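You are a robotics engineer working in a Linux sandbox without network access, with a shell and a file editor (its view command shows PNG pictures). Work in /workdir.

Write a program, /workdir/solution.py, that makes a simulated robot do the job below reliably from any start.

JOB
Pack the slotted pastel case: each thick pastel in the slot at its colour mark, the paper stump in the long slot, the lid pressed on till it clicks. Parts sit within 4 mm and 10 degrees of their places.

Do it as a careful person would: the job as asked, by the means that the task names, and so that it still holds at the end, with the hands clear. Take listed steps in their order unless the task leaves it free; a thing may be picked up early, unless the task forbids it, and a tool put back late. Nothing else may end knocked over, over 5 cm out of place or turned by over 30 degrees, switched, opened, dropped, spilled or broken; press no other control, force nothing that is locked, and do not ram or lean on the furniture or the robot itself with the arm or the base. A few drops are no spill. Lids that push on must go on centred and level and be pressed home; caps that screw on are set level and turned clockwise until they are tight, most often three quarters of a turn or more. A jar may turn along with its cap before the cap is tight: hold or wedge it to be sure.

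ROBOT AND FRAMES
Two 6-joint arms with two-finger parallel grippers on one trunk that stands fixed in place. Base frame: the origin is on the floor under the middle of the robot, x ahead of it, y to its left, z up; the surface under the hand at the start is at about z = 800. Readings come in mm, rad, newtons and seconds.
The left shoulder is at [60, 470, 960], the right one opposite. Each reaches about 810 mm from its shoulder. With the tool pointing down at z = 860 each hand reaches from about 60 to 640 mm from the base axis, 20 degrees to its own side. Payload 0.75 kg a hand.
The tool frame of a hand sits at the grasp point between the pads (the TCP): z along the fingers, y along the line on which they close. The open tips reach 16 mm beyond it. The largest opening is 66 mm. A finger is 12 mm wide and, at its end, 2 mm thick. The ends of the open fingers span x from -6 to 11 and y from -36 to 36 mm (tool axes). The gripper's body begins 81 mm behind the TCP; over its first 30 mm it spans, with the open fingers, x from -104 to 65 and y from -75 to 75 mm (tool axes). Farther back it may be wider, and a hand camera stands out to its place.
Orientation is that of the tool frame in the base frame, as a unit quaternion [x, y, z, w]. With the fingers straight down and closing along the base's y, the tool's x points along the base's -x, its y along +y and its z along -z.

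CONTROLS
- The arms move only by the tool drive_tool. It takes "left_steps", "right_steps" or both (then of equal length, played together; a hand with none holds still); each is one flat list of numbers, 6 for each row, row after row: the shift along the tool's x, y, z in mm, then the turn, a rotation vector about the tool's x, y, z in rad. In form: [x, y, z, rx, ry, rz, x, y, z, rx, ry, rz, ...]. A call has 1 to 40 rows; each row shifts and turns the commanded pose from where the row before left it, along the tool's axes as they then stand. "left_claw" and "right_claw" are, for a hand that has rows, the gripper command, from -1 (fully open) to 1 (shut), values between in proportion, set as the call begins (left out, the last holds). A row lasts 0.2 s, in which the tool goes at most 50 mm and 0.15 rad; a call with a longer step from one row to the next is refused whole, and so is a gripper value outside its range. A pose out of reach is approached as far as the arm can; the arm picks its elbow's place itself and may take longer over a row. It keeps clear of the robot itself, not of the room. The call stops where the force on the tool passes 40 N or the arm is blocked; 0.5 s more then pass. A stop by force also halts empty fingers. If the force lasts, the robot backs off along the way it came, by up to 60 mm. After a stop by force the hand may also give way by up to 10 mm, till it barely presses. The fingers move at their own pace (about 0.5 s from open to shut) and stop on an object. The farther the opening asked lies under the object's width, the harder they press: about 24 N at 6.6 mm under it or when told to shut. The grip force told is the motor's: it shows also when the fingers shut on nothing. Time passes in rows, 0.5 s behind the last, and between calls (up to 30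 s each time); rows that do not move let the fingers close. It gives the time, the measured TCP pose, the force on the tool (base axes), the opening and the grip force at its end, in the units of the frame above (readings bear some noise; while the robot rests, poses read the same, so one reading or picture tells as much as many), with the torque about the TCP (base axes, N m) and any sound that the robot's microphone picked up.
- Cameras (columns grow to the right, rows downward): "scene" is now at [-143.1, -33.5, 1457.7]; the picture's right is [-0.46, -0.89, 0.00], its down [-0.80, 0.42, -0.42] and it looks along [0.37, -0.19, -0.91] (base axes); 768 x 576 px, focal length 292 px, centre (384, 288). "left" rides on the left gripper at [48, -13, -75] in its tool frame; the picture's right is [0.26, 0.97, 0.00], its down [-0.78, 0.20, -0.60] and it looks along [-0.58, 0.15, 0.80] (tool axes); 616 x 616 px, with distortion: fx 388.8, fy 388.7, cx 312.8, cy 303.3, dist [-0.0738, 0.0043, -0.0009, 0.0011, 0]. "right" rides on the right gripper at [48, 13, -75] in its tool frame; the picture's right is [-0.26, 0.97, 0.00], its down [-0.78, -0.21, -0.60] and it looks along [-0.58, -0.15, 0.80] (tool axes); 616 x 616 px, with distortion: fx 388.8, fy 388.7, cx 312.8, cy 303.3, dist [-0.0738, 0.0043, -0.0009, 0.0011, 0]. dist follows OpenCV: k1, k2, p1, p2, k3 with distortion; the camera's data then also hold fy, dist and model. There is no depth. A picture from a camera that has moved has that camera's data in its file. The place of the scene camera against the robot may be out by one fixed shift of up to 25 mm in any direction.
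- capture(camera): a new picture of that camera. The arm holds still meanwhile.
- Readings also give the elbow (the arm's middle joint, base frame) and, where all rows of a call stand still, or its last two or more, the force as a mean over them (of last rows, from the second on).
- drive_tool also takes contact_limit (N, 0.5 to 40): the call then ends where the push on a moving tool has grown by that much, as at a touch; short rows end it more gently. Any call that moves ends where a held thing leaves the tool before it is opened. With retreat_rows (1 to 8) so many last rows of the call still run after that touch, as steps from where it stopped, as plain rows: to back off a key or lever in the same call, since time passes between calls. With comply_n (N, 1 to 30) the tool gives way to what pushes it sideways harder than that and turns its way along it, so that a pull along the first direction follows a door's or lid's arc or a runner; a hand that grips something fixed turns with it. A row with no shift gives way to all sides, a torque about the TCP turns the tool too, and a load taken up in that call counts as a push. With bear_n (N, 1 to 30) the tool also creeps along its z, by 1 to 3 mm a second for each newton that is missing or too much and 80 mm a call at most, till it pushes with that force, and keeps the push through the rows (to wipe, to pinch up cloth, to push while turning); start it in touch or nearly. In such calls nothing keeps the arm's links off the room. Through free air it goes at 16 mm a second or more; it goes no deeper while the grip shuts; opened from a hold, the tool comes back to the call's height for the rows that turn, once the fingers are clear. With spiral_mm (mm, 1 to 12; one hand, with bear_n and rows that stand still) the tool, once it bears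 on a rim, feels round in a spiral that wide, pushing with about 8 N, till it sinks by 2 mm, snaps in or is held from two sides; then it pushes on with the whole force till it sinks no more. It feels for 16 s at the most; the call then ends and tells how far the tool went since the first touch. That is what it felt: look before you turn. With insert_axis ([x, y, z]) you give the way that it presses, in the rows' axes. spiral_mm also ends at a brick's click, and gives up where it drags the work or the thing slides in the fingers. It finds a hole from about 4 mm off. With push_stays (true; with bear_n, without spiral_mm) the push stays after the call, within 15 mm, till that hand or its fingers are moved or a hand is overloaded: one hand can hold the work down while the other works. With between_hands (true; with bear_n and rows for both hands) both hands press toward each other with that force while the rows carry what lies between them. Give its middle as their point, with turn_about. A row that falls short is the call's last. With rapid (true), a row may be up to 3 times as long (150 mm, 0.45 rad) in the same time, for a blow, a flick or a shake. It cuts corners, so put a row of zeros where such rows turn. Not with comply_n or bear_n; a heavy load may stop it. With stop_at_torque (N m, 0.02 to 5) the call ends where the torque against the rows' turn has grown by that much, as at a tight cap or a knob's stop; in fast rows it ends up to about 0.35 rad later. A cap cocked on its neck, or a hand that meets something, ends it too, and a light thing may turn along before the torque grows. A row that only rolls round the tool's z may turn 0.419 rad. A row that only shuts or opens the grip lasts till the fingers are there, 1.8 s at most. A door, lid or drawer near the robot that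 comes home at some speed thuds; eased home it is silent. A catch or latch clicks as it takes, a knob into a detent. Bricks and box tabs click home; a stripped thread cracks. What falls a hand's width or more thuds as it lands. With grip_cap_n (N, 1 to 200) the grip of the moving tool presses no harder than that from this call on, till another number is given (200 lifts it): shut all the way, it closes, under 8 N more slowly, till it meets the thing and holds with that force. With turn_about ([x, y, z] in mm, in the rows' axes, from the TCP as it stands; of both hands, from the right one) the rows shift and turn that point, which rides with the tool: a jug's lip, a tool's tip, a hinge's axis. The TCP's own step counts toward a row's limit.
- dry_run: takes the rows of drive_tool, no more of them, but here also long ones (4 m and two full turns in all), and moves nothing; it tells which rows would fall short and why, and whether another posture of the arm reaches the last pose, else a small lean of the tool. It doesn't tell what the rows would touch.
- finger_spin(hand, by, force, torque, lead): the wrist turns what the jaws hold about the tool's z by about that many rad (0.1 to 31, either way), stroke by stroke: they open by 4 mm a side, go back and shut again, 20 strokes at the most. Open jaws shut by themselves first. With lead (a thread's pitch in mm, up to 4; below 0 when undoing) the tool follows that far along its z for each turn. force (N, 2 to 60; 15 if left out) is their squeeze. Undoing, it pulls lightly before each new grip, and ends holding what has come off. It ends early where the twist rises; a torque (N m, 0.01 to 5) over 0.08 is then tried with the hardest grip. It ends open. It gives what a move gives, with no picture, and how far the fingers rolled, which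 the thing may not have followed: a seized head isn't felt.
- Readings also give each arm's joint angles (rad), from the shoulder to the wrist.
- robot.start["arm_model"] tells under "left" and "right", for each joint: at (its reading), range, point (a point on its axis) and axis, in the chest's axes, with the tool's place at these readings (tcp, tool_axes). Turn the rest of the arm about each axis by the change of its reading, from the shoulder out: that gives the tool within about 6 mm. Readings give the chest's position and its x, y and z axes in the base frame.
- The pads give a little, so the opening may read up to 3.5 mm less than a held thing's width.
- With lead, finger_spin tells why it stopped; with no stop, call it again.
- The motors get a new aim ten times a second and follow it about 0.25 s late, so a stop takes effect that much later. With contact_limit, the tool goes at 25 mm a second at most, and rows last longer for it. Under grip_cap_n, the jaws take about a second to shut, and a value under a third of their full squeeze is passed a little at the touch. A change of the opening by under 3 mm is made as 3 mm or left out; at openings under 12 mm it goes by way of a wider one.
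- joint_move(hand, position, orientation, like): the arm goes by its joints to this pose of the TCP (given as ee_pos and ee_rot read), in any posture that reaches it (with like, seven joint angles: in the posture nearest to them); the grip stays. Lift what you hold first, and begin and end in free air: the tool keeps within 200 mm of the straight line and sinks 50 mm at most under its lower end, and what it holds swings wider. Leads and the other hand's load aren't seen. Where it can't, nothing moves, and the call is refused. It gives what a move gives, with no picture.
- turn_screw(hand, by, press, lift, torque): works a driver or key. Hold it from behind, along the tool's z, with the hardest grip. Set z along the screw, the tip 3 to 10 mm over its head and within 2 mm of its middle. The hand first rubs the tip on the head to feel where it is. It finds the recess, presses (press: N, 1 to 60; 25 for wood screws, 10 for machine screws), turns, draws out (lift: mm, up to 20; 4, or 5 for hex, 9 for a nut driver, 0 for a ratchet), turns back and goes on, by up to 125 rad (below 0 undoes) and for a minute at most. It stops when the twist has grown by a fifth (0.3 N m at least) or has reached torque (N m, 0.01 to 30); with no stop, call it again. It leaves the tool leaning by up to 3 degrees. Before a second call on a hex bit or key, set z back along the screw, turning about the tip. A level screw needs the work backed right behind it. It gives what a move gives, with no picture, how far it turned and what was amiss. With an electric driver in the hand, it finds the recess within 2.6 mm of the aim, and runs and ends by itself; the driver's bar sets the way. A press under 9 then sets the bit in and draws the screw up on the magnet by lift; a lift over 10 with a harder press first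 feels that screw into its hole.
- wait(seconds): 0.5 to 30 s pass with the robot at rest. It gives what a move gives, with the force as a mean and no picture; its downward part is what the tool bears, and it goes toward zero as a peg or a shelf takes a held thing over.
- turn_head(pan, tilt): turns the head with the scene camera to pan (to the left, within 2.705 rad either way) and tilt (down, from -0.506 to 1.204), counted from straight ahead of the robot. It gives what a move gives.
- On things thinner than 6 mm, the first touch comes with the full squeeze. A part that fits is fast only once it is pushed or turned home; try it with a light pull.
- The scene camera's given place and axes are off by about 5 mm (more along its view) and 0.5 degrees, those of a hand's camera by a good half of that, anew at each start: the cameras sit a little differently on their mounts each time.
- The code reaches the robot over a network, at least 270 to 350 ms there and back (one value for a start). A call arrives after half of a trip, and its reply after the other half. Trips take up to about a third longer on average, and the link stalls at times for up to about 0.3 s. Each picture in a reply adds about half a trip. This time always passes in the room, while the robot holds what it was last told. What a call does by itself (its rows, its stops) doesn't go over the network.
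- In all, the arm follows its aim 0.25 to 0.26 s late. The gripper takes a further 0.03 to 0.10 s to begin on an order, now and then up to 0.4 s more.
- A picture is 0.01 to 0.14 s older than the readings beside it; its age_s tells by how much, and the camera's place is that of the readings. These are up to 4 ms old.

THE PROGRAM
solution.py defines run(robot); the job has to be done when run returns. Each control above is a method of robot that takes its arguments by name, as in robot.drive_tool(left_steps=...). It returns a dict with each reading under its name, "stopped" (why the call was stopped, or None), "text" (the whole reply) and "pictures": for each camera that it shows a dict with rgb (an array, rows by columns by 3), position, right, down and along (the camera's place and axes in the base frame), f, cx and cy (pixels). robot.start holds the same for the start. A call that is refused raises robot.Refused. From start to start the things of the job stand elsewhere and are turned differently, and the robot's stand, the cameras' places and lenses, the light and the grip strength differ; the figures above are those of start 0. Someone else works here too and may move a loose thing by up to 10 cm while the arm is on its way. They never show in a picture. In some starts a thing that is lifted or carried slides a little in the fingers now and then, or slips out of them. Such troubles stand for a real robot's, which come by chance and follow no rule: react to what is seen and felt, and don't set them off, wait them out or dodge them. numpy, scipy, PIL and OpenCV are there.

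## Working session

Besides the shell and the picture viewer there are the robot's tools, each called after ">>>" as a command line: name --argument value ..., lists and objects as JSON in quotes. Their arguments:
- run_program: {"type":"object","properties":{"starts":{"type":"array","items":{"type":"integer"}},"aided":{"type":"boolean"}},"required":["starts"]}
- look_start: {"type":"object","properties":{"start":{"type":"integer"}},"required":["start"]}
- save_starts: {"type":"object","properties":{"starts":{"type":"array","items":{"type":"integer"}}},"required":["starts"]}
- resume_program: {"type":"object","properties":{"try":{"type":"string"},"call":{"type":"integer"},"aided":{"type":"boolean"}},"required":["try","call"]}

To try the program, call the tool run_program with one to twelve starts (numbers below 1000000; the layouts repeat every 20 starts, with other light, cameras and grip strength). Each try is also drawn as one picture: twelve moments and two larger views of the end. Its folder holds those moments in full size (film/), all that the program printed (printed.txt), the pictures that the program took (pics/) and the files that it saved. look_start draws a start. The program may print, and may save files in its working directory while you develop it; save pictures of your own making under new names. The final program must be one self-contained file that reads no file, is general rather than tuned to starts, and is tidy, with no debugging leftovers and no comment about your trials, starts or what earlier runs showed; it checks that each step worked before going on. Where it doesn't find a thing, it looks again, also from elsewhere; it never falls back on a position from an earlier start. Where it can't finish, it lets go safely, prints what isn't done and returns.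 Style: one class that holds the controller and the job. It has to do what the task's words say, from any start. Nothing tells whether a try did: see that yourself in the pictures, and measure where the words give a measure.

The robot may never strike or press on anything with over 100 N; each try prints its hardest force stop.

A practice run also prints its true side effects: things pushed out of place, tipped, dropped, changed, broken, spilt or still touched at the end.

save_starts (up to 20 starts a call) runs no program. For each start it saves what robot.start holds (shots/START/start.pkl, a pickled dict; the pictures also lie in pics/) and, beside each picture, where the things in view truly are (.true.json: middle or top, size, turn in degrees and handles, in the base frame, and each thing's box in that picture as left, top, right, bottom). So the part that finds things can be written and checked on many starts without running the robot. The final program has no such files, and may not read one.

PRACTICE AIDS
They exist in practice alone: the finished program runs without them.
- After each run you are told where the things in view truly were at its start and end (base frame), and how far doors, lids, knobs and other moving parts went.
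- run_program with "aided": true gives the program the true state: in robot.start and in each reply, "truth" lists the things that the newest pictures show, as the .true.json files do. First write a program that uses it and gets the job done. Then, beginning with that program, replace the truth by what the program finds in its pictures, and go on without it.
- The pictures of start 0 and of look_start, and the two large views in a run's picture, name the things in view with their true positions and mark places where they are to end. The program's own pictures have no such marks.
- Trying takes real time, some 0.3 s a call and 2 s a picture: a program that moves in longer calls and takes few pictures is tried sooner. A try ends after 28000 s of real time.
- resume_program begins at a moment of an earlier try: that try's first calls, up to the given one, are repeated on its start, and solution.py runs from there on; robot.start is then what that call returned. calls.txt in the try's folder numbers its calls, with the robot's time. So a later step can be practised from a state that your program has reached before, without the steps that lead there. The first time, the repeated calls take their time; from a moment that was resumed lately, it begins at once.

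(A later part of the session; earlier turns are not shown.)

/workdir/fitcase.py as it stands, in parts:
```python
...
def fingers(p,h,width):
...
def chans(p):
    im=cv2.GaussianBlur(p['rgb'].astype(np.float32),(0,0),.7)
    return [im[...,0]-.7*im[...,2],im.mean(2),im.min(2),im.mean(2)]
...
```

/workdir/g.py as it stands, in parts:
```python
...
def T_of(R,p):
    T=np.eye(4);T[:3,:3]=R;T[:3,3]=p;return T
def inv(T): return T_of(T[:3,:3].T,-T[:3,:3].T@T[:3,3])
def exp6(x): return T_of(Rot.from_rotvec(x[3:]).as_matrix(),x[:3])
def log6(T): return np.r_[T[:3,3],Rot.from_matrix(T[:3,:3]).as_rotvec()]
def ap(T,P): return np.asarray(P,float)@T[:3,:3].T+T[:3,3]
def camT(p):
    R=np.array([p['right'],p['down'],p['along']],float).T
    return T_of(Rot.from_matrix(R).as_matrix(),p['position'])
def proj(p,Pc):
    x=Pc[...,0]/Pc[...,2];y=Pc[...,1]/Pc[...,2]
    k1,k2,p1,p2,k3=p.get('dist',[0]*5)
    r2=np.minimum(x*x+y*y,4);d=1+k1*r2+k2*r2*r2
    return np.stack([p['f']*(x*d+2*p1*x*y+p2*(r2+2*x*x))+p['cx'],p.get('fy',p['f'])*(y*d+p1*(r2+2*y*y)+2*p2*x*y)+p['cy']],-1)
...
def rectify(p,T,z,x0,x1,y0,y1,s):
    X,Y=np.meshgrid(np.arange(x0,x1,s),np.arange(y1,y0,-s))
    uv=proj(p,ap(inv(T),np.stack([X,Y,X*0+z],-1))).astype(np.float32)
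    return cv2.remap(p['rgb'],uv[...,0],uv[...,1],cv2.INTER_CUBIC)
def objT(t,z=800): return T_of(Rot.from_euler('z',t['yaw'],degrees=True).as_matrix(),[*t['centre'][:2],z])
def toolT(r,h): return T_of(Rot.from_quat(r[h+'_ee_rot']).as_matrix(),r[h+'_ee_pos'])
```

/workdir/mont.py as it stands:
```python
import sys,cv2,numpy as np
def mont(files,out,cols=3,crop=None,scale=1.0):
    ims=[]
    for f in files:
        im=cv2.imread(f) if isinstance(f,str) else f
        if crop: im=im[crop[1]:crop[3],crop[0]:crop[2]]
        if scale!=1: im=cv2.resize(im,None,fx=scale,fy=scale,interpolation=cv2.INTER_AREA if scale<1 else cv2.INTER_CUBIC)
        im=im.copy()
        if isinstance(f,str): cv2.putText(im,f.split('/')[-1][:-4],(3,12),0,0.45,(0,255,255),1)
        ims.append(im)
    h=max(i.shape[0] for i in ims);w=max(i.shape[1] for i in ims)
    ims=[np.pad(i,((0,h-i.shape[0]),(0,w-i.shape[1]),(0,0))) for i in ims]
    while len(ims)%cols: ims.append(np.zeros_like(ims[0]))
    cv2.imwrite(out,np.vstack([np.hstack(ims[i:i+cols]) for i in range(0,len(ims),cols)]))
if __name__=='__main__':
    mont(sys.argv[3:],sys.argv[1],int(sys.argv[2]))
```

```bash
cd /workdir; cat > gen.py <<'E'
from g import *
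from scipy.ndimage import map_coordinates
from fitcase import fingers,chans
def segs(lst):
    E=[]
    for a,b,n,ch,k in lst:
        a=np.array(a,float);b=np.array(b,float)
        for t in (np.arange(k)+.5)/k: E.append((a+t*(b-a),(b-a)/np.linalg.norm(b-a),np.array(n,float),ch))
    return [np.array(x) for x in zip(*E)]
def search(p,T,E,rng,C,mask,thr=6):
    P,D,N,ch=E;Ti=inv(T);Pc=ap(Ti,P)
    uv=proj(p,Pc);t=proj(p,ap(Ti,P+D*.1))-uv;t/=np.linalg.norm(t,axis=1)[:,None];n=np.c_[-t[:,1],t[:,0]]
    n*=np.sign(((proj(p,ap(Ti,P+N*.1))-uv)*n).sum(1))[:,None]
    ok=(Pc[:,2]>10)&(uv>3).all(1)&(uv<612).all(1)
    if mask is not None: ok[ok]&=mask[uv[ok,1].astype(int),uv[ok,0].astype(int)]==0
    s=np.arange(-rng-1,rng+1.01,.5);S=uv[:,None]+s[None,:,None]*n[:,None]
    prof=np.zeros(S.shape[:2])
    for c in range(4):
        k=ch==c
        for o in(-1,0,1): prof[k]+=map_coordinates(C[c],[S[k,:,1]+o*t[k,1:2],S[k,:,0]+o*t[k,:1]],order=1,mode='nearest')/3
    g=prof[:,:-2]-prof[:,2:];g=g*np.exp(-.25*(s[1:-1]/rng)**2);j=np.clip(g.argmax(1),1,g.shape[1]-2);i=np.arange(len(j))
    a,b,c=g[i,j-1],g[i,j],g[i,j+1];off=s[1:-1][j]+.25*np.clip((a-c)/np.minimum(a-2*b+c,-1e-6),-2,2)
    ok&=b>thr
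    return np.nonzero(ok)[0],(uv+off[:,None]*n)[ok],n[ok]
def track(p,T,fn,mask,rs=(32,24,16,10,6,4,3),rot=20,thr=6):
    C=chans(p)
    for rng in rs:
        E=fn(T[:3,3]);m=search(p,T,E,rng,C,mask,thr);P=E[0][m[0]]
        r=least_squares(lambda x:np.r_[((proj(p,ap(inv(T@exp6(x)),P))-m[1])*m[2]).sum(1),x[:3]/10,x[3:]*rot],np.zeros(6),loss='cauchy',f_scale=rng/5,x_scale=[1,1,1,.01,.01,.01])
        T=T@exp6(r.x)
    return T,len(m[0]),(abs(r.fun)<1).mean()
def box(L,W,z0,z1,ch):
    def fn(eye):
        l=[]
        for s in(-1,1):
            z=z0 if s*eye[1]>W else z1;l.append(([-L+4,s*W,z],[L-4,s*W,z],[0,s,0],ch,50))
            z=z0 if s*eye[0]>L else z1;l.append(([s*L,-W+4,z],[s*L,W-4,z],[s,0,0],ch,28))
        return segs(l)
    return fn
def ruler(im,x0,y1,s):
    im=im[...,::-1].copy()
    for x in range(-200,201,10):
        X=int((x-x0)/s);cv2.line(im,(X,0),(X,8),(0,255,255));cv2.putText(im,str(x),(X-12,20),0,.4,(0,255,255))
        X=int((y1-x)/s);cv2.line(im,(0,X),(8,X),(0,255,255));cv2.putText(im,str(x),(10,X+4),0,.4,(0,255,255))
    return im
E
python3 - <<'E'
from gen import *
from mont import mont
L=pickle.load(open('runs/002_start0/log.pkl','rb'));rg=np.random.default_rng(0);ims=[]
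pics=[(h,r['pictures'][h]) for t,r in L for h in r['pictures'] if h!='scene']
for idx,name,fn,z in [(14,'board',box(140,75,0,6,1),8),(10,'lid',box(137,75.5,0,21,0),21),(11,'lid',box(137,75.5,0,21,0),43)]:
    h,p=pics[idx];t=[x for x in L[0][1]['truth'] if name in x['name']][0];T0=inv(objT(t))@camT(p);best=None
    for k in range(15):
        o=track(p,T0@exp6(rg.normal(size=6)*[2,2,2,.03,.03,.04]),fn,fingers(p,h,66))
        if best is None or o[1]*o[2]>best[1]*best[2]:best=o
    print(h,best[1:],best[0][:3,3])
    ims.append(ruler(rectify(p,best[0],z,-145,145,-85,85,.2),-145,85,.2))
cv2.imwrite('pics/a.png',np.vstack([ims[0],ims[1][250:600],ims[2][250:600]]))
E
```

```text
left (77, np.float64(0.9397590361445783)) [ 47.56927547 -35.04699555 243.79329307]
right (82, np.float64(1.0)) [-15.68715833 -45.09858215 225.77924588]
right (96, np.float64(1.0)) [-150.03609935  -86.4211781   149.87808025]
```

View /workdir/pics/a.png

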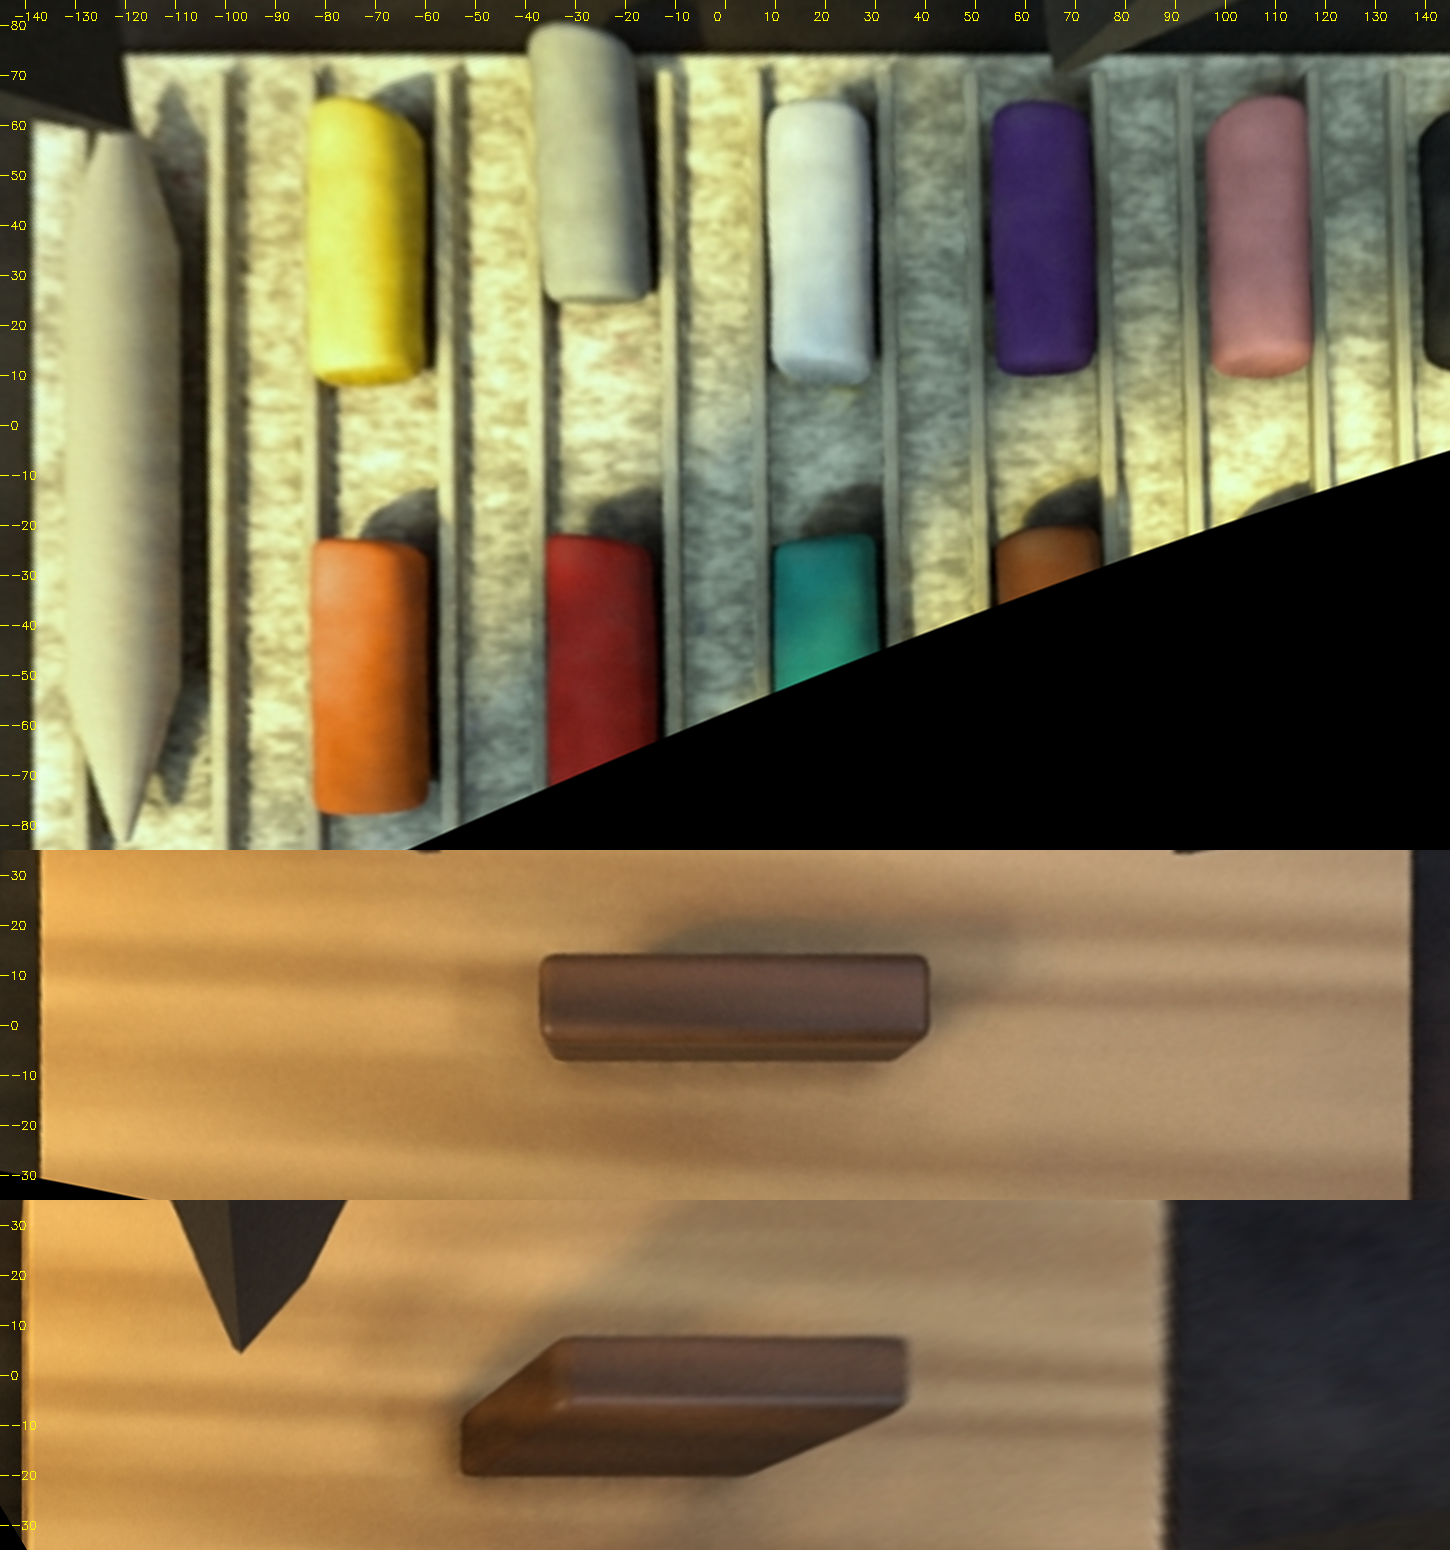

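```bash
cd /workdir; cat > fit2.py <<'E'
from gen import *
np.set_printoptions(suppress=True,linewidth=200,precision=2)
rg=np.random.default_rng(0)
def things(s):
    T={}
    for c in ['scene','left','right']:
        for t in json.load(open(f'shots/{s}/pics/000_{c}.true.json'))['things']: T[t['name']]=t
    return T
S=[pickle.load(open(f'shots/{s}/start.pkl','rb')) for s in range(20)]
ims=[]
for s in (13,10,15,12,2):
    p=S[s]['pictures']['left'];T0=inv(objT(things(s)['ribbed sorting board']))@camT(p);best=None
    for k in range(12):
        o=track(p,T0@exp6(rg.normal(size=6)*[2,2,2,.03,.03,.04]),box(140,75,0,6,1),fingers(p,'left',66))
        if best is None or o[1]*o[2]>best[1]*best[2]:best=o
    print(best[1:],best[0][:3,3])
    ims.append(ruler(rectify(p,best[0],10,-145,145,-85,85,.2),-145,85,.2))
cv2.imwrite('pics/a.png',np.vstack([ims[0],ims[1][:450]]))
# fingers
def fe(q,w=33):
    l=[]
    for s in(-1,1):
        a=np.array([q[0],s*w,q[2]]);b=np.array([q[1],s*w,q[2]]);c=np.array([q[1]+.7,s*(w+q[4]),q[2]])
        l.append((a+[1,0,0],b-[1,0,0],[0,0,-1],1,6))
        d=np.array([-q[3],0,-1]);l.append((a+d*2,a+d*30,[1,0,0],1,14))
        d=np.array([.175,s*q[5],-1]);l.append((c+d*2,c+d*30,[-1,-s,0],1,14))
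    return segs(l)
q=np.array([.7,10.3,17,.17,1.3,.513])
L=pickle.load(open('runs/002_start0/log.pkl','rb'))
G={}
for s in(8,12):
  for t,r,c in pickle.load(open(f'runs/003_start{s}/log.pkl','rb')):
    if t.startswith('cap') and r[t[4:]+'_width']==66: G.setdefault((s,t[4:]),[]).append((r,r['pictures'][t[4:]]))
for s in range(20):
    for h in('left','right'): G.setdefault((s,h),[]).append((S[s],S[s]['pictures'][h]))
M0={'left':exp6([48.1,-12.7,-75.4,-0.5436,-0.4181,1.2642]),'right':exp6([48.15,12.8,-73.7,-0.4476,-0.5829,1.7599])}
res={}
for (s,h),V in G.items():
    Cs=[chans(p) for r,p in V];p=V[0][1];best=None
    for k in range(10):
        x=rg.normal(size=3)*2.5
        for rng in(16,10,6,3,2):
            T=T_of(np.eye(3),x)@M0[h];E=fe(q);ms=[search(p,T,E,rng,C,None,4) for C in Cs];m=[np.concatenate(a) for a in zip(*ms)]
            r=least_squares(lambda x:np.r_[((proj(p,ap(inv(T_of(np.eye(3),x)@M0[h]),E[0][m[0]]))-m[1])*m[2]).sum(1),x/10],x,loss='cauchy',f_scale=rng/5);x=r.x
        sc=(abs(r.fun[:-3])<1).sum()
        if best is None or sc>best[0]: best=(sc,len(m[0]),x,np.sqrt(np.diag(np.linalg.inv(r.jac.T@r.jac))),m)
    res[s,h]=best
    if best[3].max()<.35 and best[0]>22: print(s,h,*best[:4])
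for h in('left','right'):
    X=np.array([b[2] for (s,k),b in res.items() if k==h and b[3].max()<.35 and b[0]>22]);print(h,len(X),X.mean(0),X.std(0))
keys=[k for k,b in res.items() if b[3].max()<.35 and b[0]>40]
def f(x):
    qq=q.copy();qq[[0,3,4,5]]=x[:4];E=fe(qq)
    return np.concatenate([((proj(p,ap(inv(T_of(np.eye(3),x[4+3*i:7+3*i])@M0[k[1]]),E[0][res[k][4][0]]))-res[k][4][1])*res[k][4][2]).sum(1) for i,k in enumerate(keys)])
r=least_squares(f,np.r_[q[[0,3,4,5]],np.ravel([res[k][2] for k in keys])],loss='cauchy',f_scale=.5);print(r.x[:4].round(3).tolist(),np.median(abs(r.fun)),dict(zip(keys,r.x[4:].reshape(-1,3))))
E
python3 fit2.py
```

```text
(126, np.float64(1.0)) [-14.79 -88.82 326.84]
(99, np.float64(0.8095238095238095)) [ -63.98 -167.11  277.22]
(140, np.float64(1.0)) [ -7.05 -85.69 375.93]
(136, np.float64(0.9859154929577465)) [  -3.05 -117.08  360.2 ]
(140, np.float64(0.9931506849315068)) [ 63.44 -76.98 310.06]
8 right 131 173 [ 2.86  0.16 -0.3 ] [0.07 0.07 0.2 ]
8 left 192 250 [ 2.86 -1.98  2.67] [0.07 0.05 0.21]
12 right 226 369 [ 2.61  4.37 -0.82] [0.05 0.04 0.15]
12 left 154 211 [4.41 2.04 3.69] [0.06 0.06 0.17]
1 left 35 41 [3.65 1.14 0.47] [0.12 0.09 0.26]
1 right 31 40 [-0.34 -1.19  1.92] [0.12 0.08 0.23]
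2 left 28 32 [4.36 1.59 4.04] [0.2  0.1  0.33]
3 left 31 37 [0.36 2.19 9.92] [0.12 0.1  0.26]
4 left 35 49 [ 5.91 -0.47 -4.43] [0.16 0.1  0.29]
5 left 32 43 [-2.43 -2.92  3.79] [0.11 0.09 0.3 ]
5 right 26 34 [ 2.68 -1.95  1.93] [0.12 0.09 0.27]
6 right 36 39 [ 2.27 -2.54 -6.03] [0.11 0.08 0.25]
7 right 39 57 [-5.97 -0.25  8.9 ] [0.09 0.09 0.25]
9 left 35 47 [ 0.97 -0.54  3.63] [0.14 0.1  0.26]
10 right 29 33 [ 1.83 -1.79  3.63] [0.13 0.11 0.31]
11 right 40 48 [ 3.28 -0.77  1.78] [0.12 0.11 0.3 ]
13 left 35 42 [3.71 0.74 0.84] [0.11 0.09 0.25]
13 right 33 47 [ 3.4  -0.59 -1.5 ] [0.14 0.12 0.32]
14 right 36 52 [-0.03 -0.34 -0.5 ] [0.11 0.11 0.34]
17 left 24 27 [-3.14  3.86 16.73] [0.13 0.1  0.26]
17 right 39 44 [ 1.28 -3.03 -0.14] [0.11 0.08 0.24]
18 left 30 37 [2.92 0.03 0.82] [0.15 0.11 0.34]
18 right 35 47 [ 3.97 -2.09 -0.67] [0.15 0.12 0.33]
left 11 [2.15 0.52 3.83] [2.75 1.87 5.24]
right 12 [ 1.49 -0.83  0.68] [2.58 1.83 3.38]
[0.264, 0.204, -1.346, 0.506] 0.2701004445978358 {(8, 'right'): array([ 2.07,  0.09, -0.64]), (8, 'left'): array([ 1.99, -1.91,  2.45]), (12, 'right'): array([ 1.92,  4.38, -0.77]), (12, 'left'): array([3.48, 1.99, 3.51])}
```

View /workdir/pics/a.png

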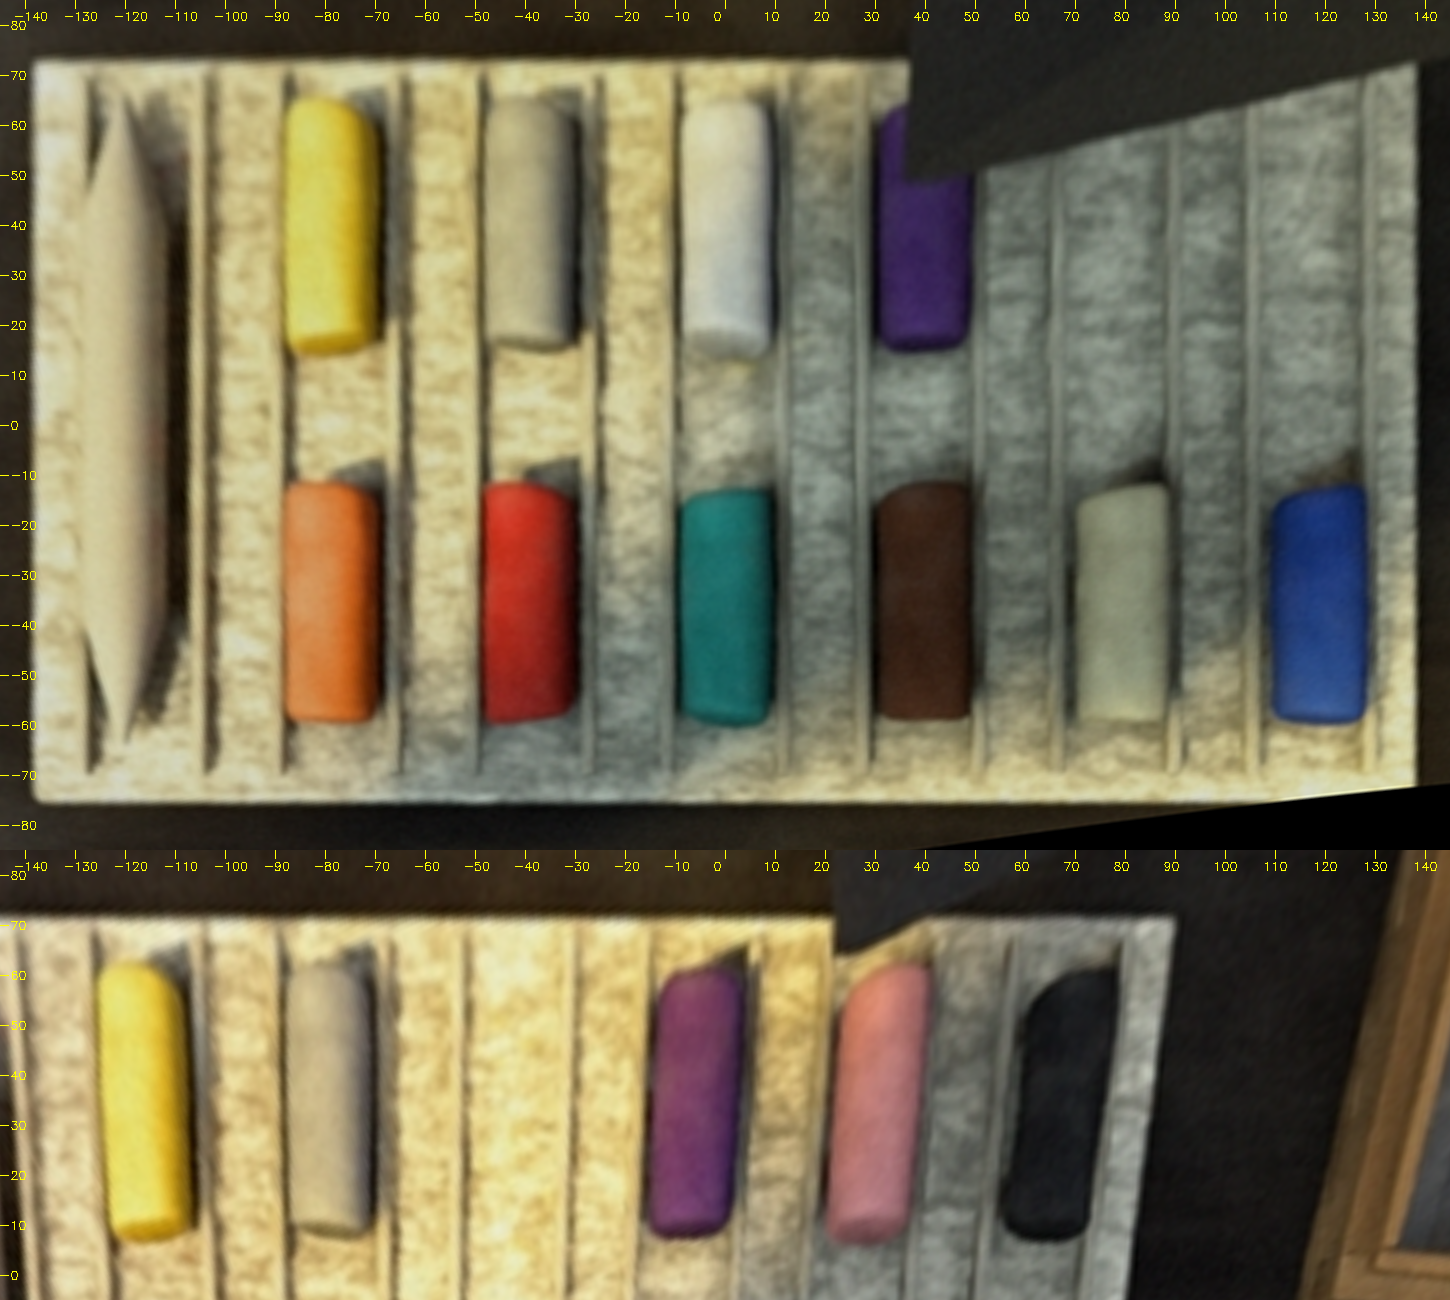

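```bash
cd /workdir; cat > fit3.py <<'E'
from gen import *
from mont import mont
np.set_printoptions(suppress=True,linewidth=200,precision=2)
M0={'left':exp6([48.1,-12.7,-75.4,-0.5436,-0.4181,1.2642]),'right':exp6([48.15,12.8,-73.7,-0.4476,-0.5829,1.7599])}
G={}
for s in(8,12):
  L=pickle.load(open(f'runs/003_start{s}/log.pkl','rb'))
  for h in('left','right'):
    X=np.array([log6(inv(toolT(r,h))@camT(r['pictures'][h])) for t,r,c in L if t=='cap:'+h]);print(s,h,X.mean(0).round(4).tolist(),X.std(0),log6(inv(toolT(L[0][1],h))@camT(L[0][1]['pictures'][h])))
  for t,r,c in L:
    if t.startswith('cap'): G.setdefault((s,t[4:]),[]).append((r[t[4:]+'_width'],r['pictures'][t[4:]],chans(r['pictures'][t[4:]])))
def fe(q,w):
    l=[]
    for s,k in((-1,q[:6]),(1,q[6:12])):
        a=np.array([k[0],s*w,17]);b=np.array([7.9,s*w,17]);c=np.array([k[1],s*(w+k[2]),17])
        l.append(([-1,s*w,17],[7,s*w,17],[0,0,-1],1,6))
        d=np.array([-k[3],0,-1]);l.append((a+d*2,a+d*30,[1,0,0],1,14))
        d=np.array([k[4],s*k[5],-1]);l.append((c+d*2,c+d*30,[-1,-s,0],1,14))
    return segs(l)
q=np.array([-1.7,8.6,1.3,.19,.175,.513]*2)
X={(8,'right'):[.4,.1,-.3],(8,'left'):[.4,-2,2.6],(12,'right'):[.2,4.4,-.8],(12,'left'):[2,2,3.6]};keys=list(X)
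x=np.r_[q,np.ravel([X[k]+[0,0,0] for k in keys])]
def TT(x,i): return T_of(np.eye(3),x[12+6*i:15+6*i])@M0[keys[i][1]]@exp6(np.r_[0,0,0,x[15+6*i:18+6*i]/1000])
for rng in(6,3,2):
    D=[(i,w,p,search(p,TT(x,i),fe(x,w/2),rng,C,None,6)) for i,k in enumerate(keys) for w,p,C in G[k] if w>14]
    def f(x):
        Es={w:fe(x,w/2)[0] for w in set(d[1] for d in D)}
        return np.concatenate([((proj(p,ap(inv(TT(x,i)),Es[w][m[0]]))-m[1])*m[2]).sum(1)*(1 if w==66 else .4) for i,w,p,m in D]+[x[12:].reshape(-1,6)[:,3:].ravel()/4,(x[:6]-x[6:12])*[1,1,1,10,10,10]])
    r=least_squares(f,x,loss='cauchy',f_scale=.5,max_nfev=8);x=r.x
print(x[:12].reshape(2,6).round(3).tolist(),x[12:].reshape(-1,6),np.median(abs(r.fun)))
ims=[]
L=pickle.load(open('runs/002_start0/log.pkl','rb'))
for w,p,C in G[8,'right'][:1]+[min(G[8,'right'],key=lambda d:abs(d[0]-15))]+[min(G[8,'left'],key=lambda d:abs(d[0]-25))]:
    i=0 if len(ims)<2 else 1;im=np.clip(255*(p['rgb'][...,::-1]/255.)**.6,0,255).astype(np.uint8).copy()
    for s in(-1,1):
        for P in([[xx,s*(w/2+y),z] for z,xs,ys in[(17,(-2,8),(0,1.5)),(-45,(-14,20),(0,33))] for xx in xs for y in ys],[[xx,s*(w/2+y),z] for z in(-33,-60) for xx in(-12,21) for y in(1,70)]):
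            Pc=ap(inv(TT(x,i)),P);Pc[:,2]=np.maximum(Pc[:,2],3);uv=proj({**p,'dist':[0]*5},Pc);cv2.polylines(im,[cv2.convexHull(uv.astype(np.int32))],True,(255,0,255))
    ims.append(im)
mont(ims,'pics/a.png',3,scale=.8)
E
python3 fit3.py
```

```text
8 left [47.8224, -12.1708, -75.4549, -0.5449, -0.4198, 1.2637] [0.28 0.27 0.15 0.   0.   0.  ] [ 47.41 -12.08 -75.43  -0.54  -0.42   1.26]
8 right [48.0175, 12.86, -73.7806, -0.4491, -0.5833, 1.7581] [0.22 0.19 0.2  0.   0.   0.  ] [ 47.89  12.65 -73.81  -0.45  -0.58   1.76]
12 left [47.1693, -13.1554, -75.1543, -0.5448, -0.4183, 1.2642] [0.18 0.31 0.21 0.   0.   0.  ] [ 47.13 -13.44 -75.47  -0.54  -0.42   1.26]
12 right [47.9782, 12.405, -73.764, -0.4495, -0.5814, 1.7593] [0.23 0.26 0.17 0.   0.   0.  ] [ 48.06  12.91 -73.28  -0.45  -0.58   1.76]
[[13.025, 23.861, 0.501, 0.162, 0.244, 0.328], [12.396, 21.808, 4.702, 0.148, 0.253, 0.291]] [[ 15.67  -2.64   0.27   1.1   24.2   15.22]
 [ 16.33   3.33   2.92  -0.59 -50.19   0.95]
 [ 15.97   0.83   0.01  -0.72  32.08  11.74]
 [ 17.87   6.06   3.88  -5.37 -40.77   4.27]] 0.13563526509142626
```

View /workdir/pics/a.png

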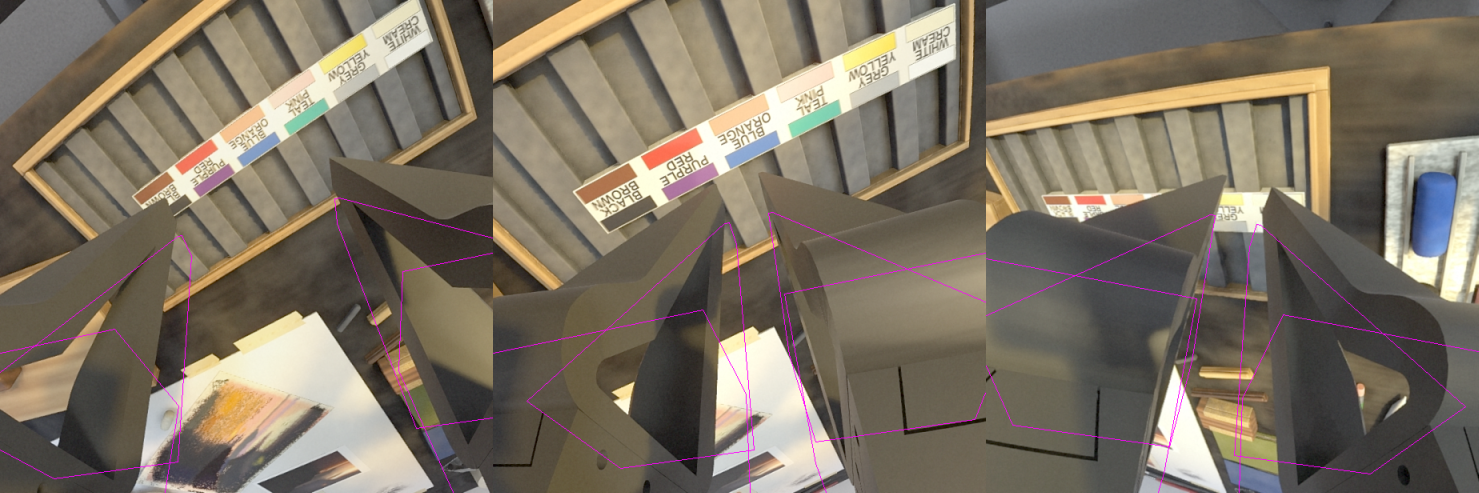

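```bash
cd /workdir; sed -i 's|x\[12:\].reshape(-1,6)\[:,3:\].ravel()/4,(x\[:6\]-x\[6:12\])\*\[1,1,1,10,10,10\]\])|]+[x[12:].reshape(-1,6)[:,3:].ravel()/80]*1500+[(x[:6]-x[6:12])*[.1,.1,.1,1,1,1]]*50+[[(x[0]+1.7)*.3]]*300)|; s|for i,w,p,m in D\]+\[\]+|for i,w,p,m in D]+|; s|np.median(abs(r.fun))|np.median(abs(r.fun[:1500]))|; s|for z in(-33,-60) for xx in(-12,21) for y in(1,70)|for z in(-30,-60) for xx in(-12,29) for y in(1,70)|; s|(-45,(-14,20),(0,33))|(-45,(-14,22),(0,32))|; s|X=np.array(\[log6.*|pass|' fit3.py; python3 fit3.py
```

```text
[[-1.7, 8.106, 1.378, 0.215, 0.207, 0.414], [-1.872, 7.932, 1.662, 0.208, 0.201, 0.435]] [[-0.09  0.02 -0.42  1.28  0.66  1.57]
 [-0.13 -1.9   2.69  1.09 -0.89 -1.27]
 [ 0.01  4.39 -0.73 -0.67  0.55 -2.1 ]
 [ 1.57  1.92  3.4  -1.16 -0.84  1.1 ]] 0.13175212783199136
```

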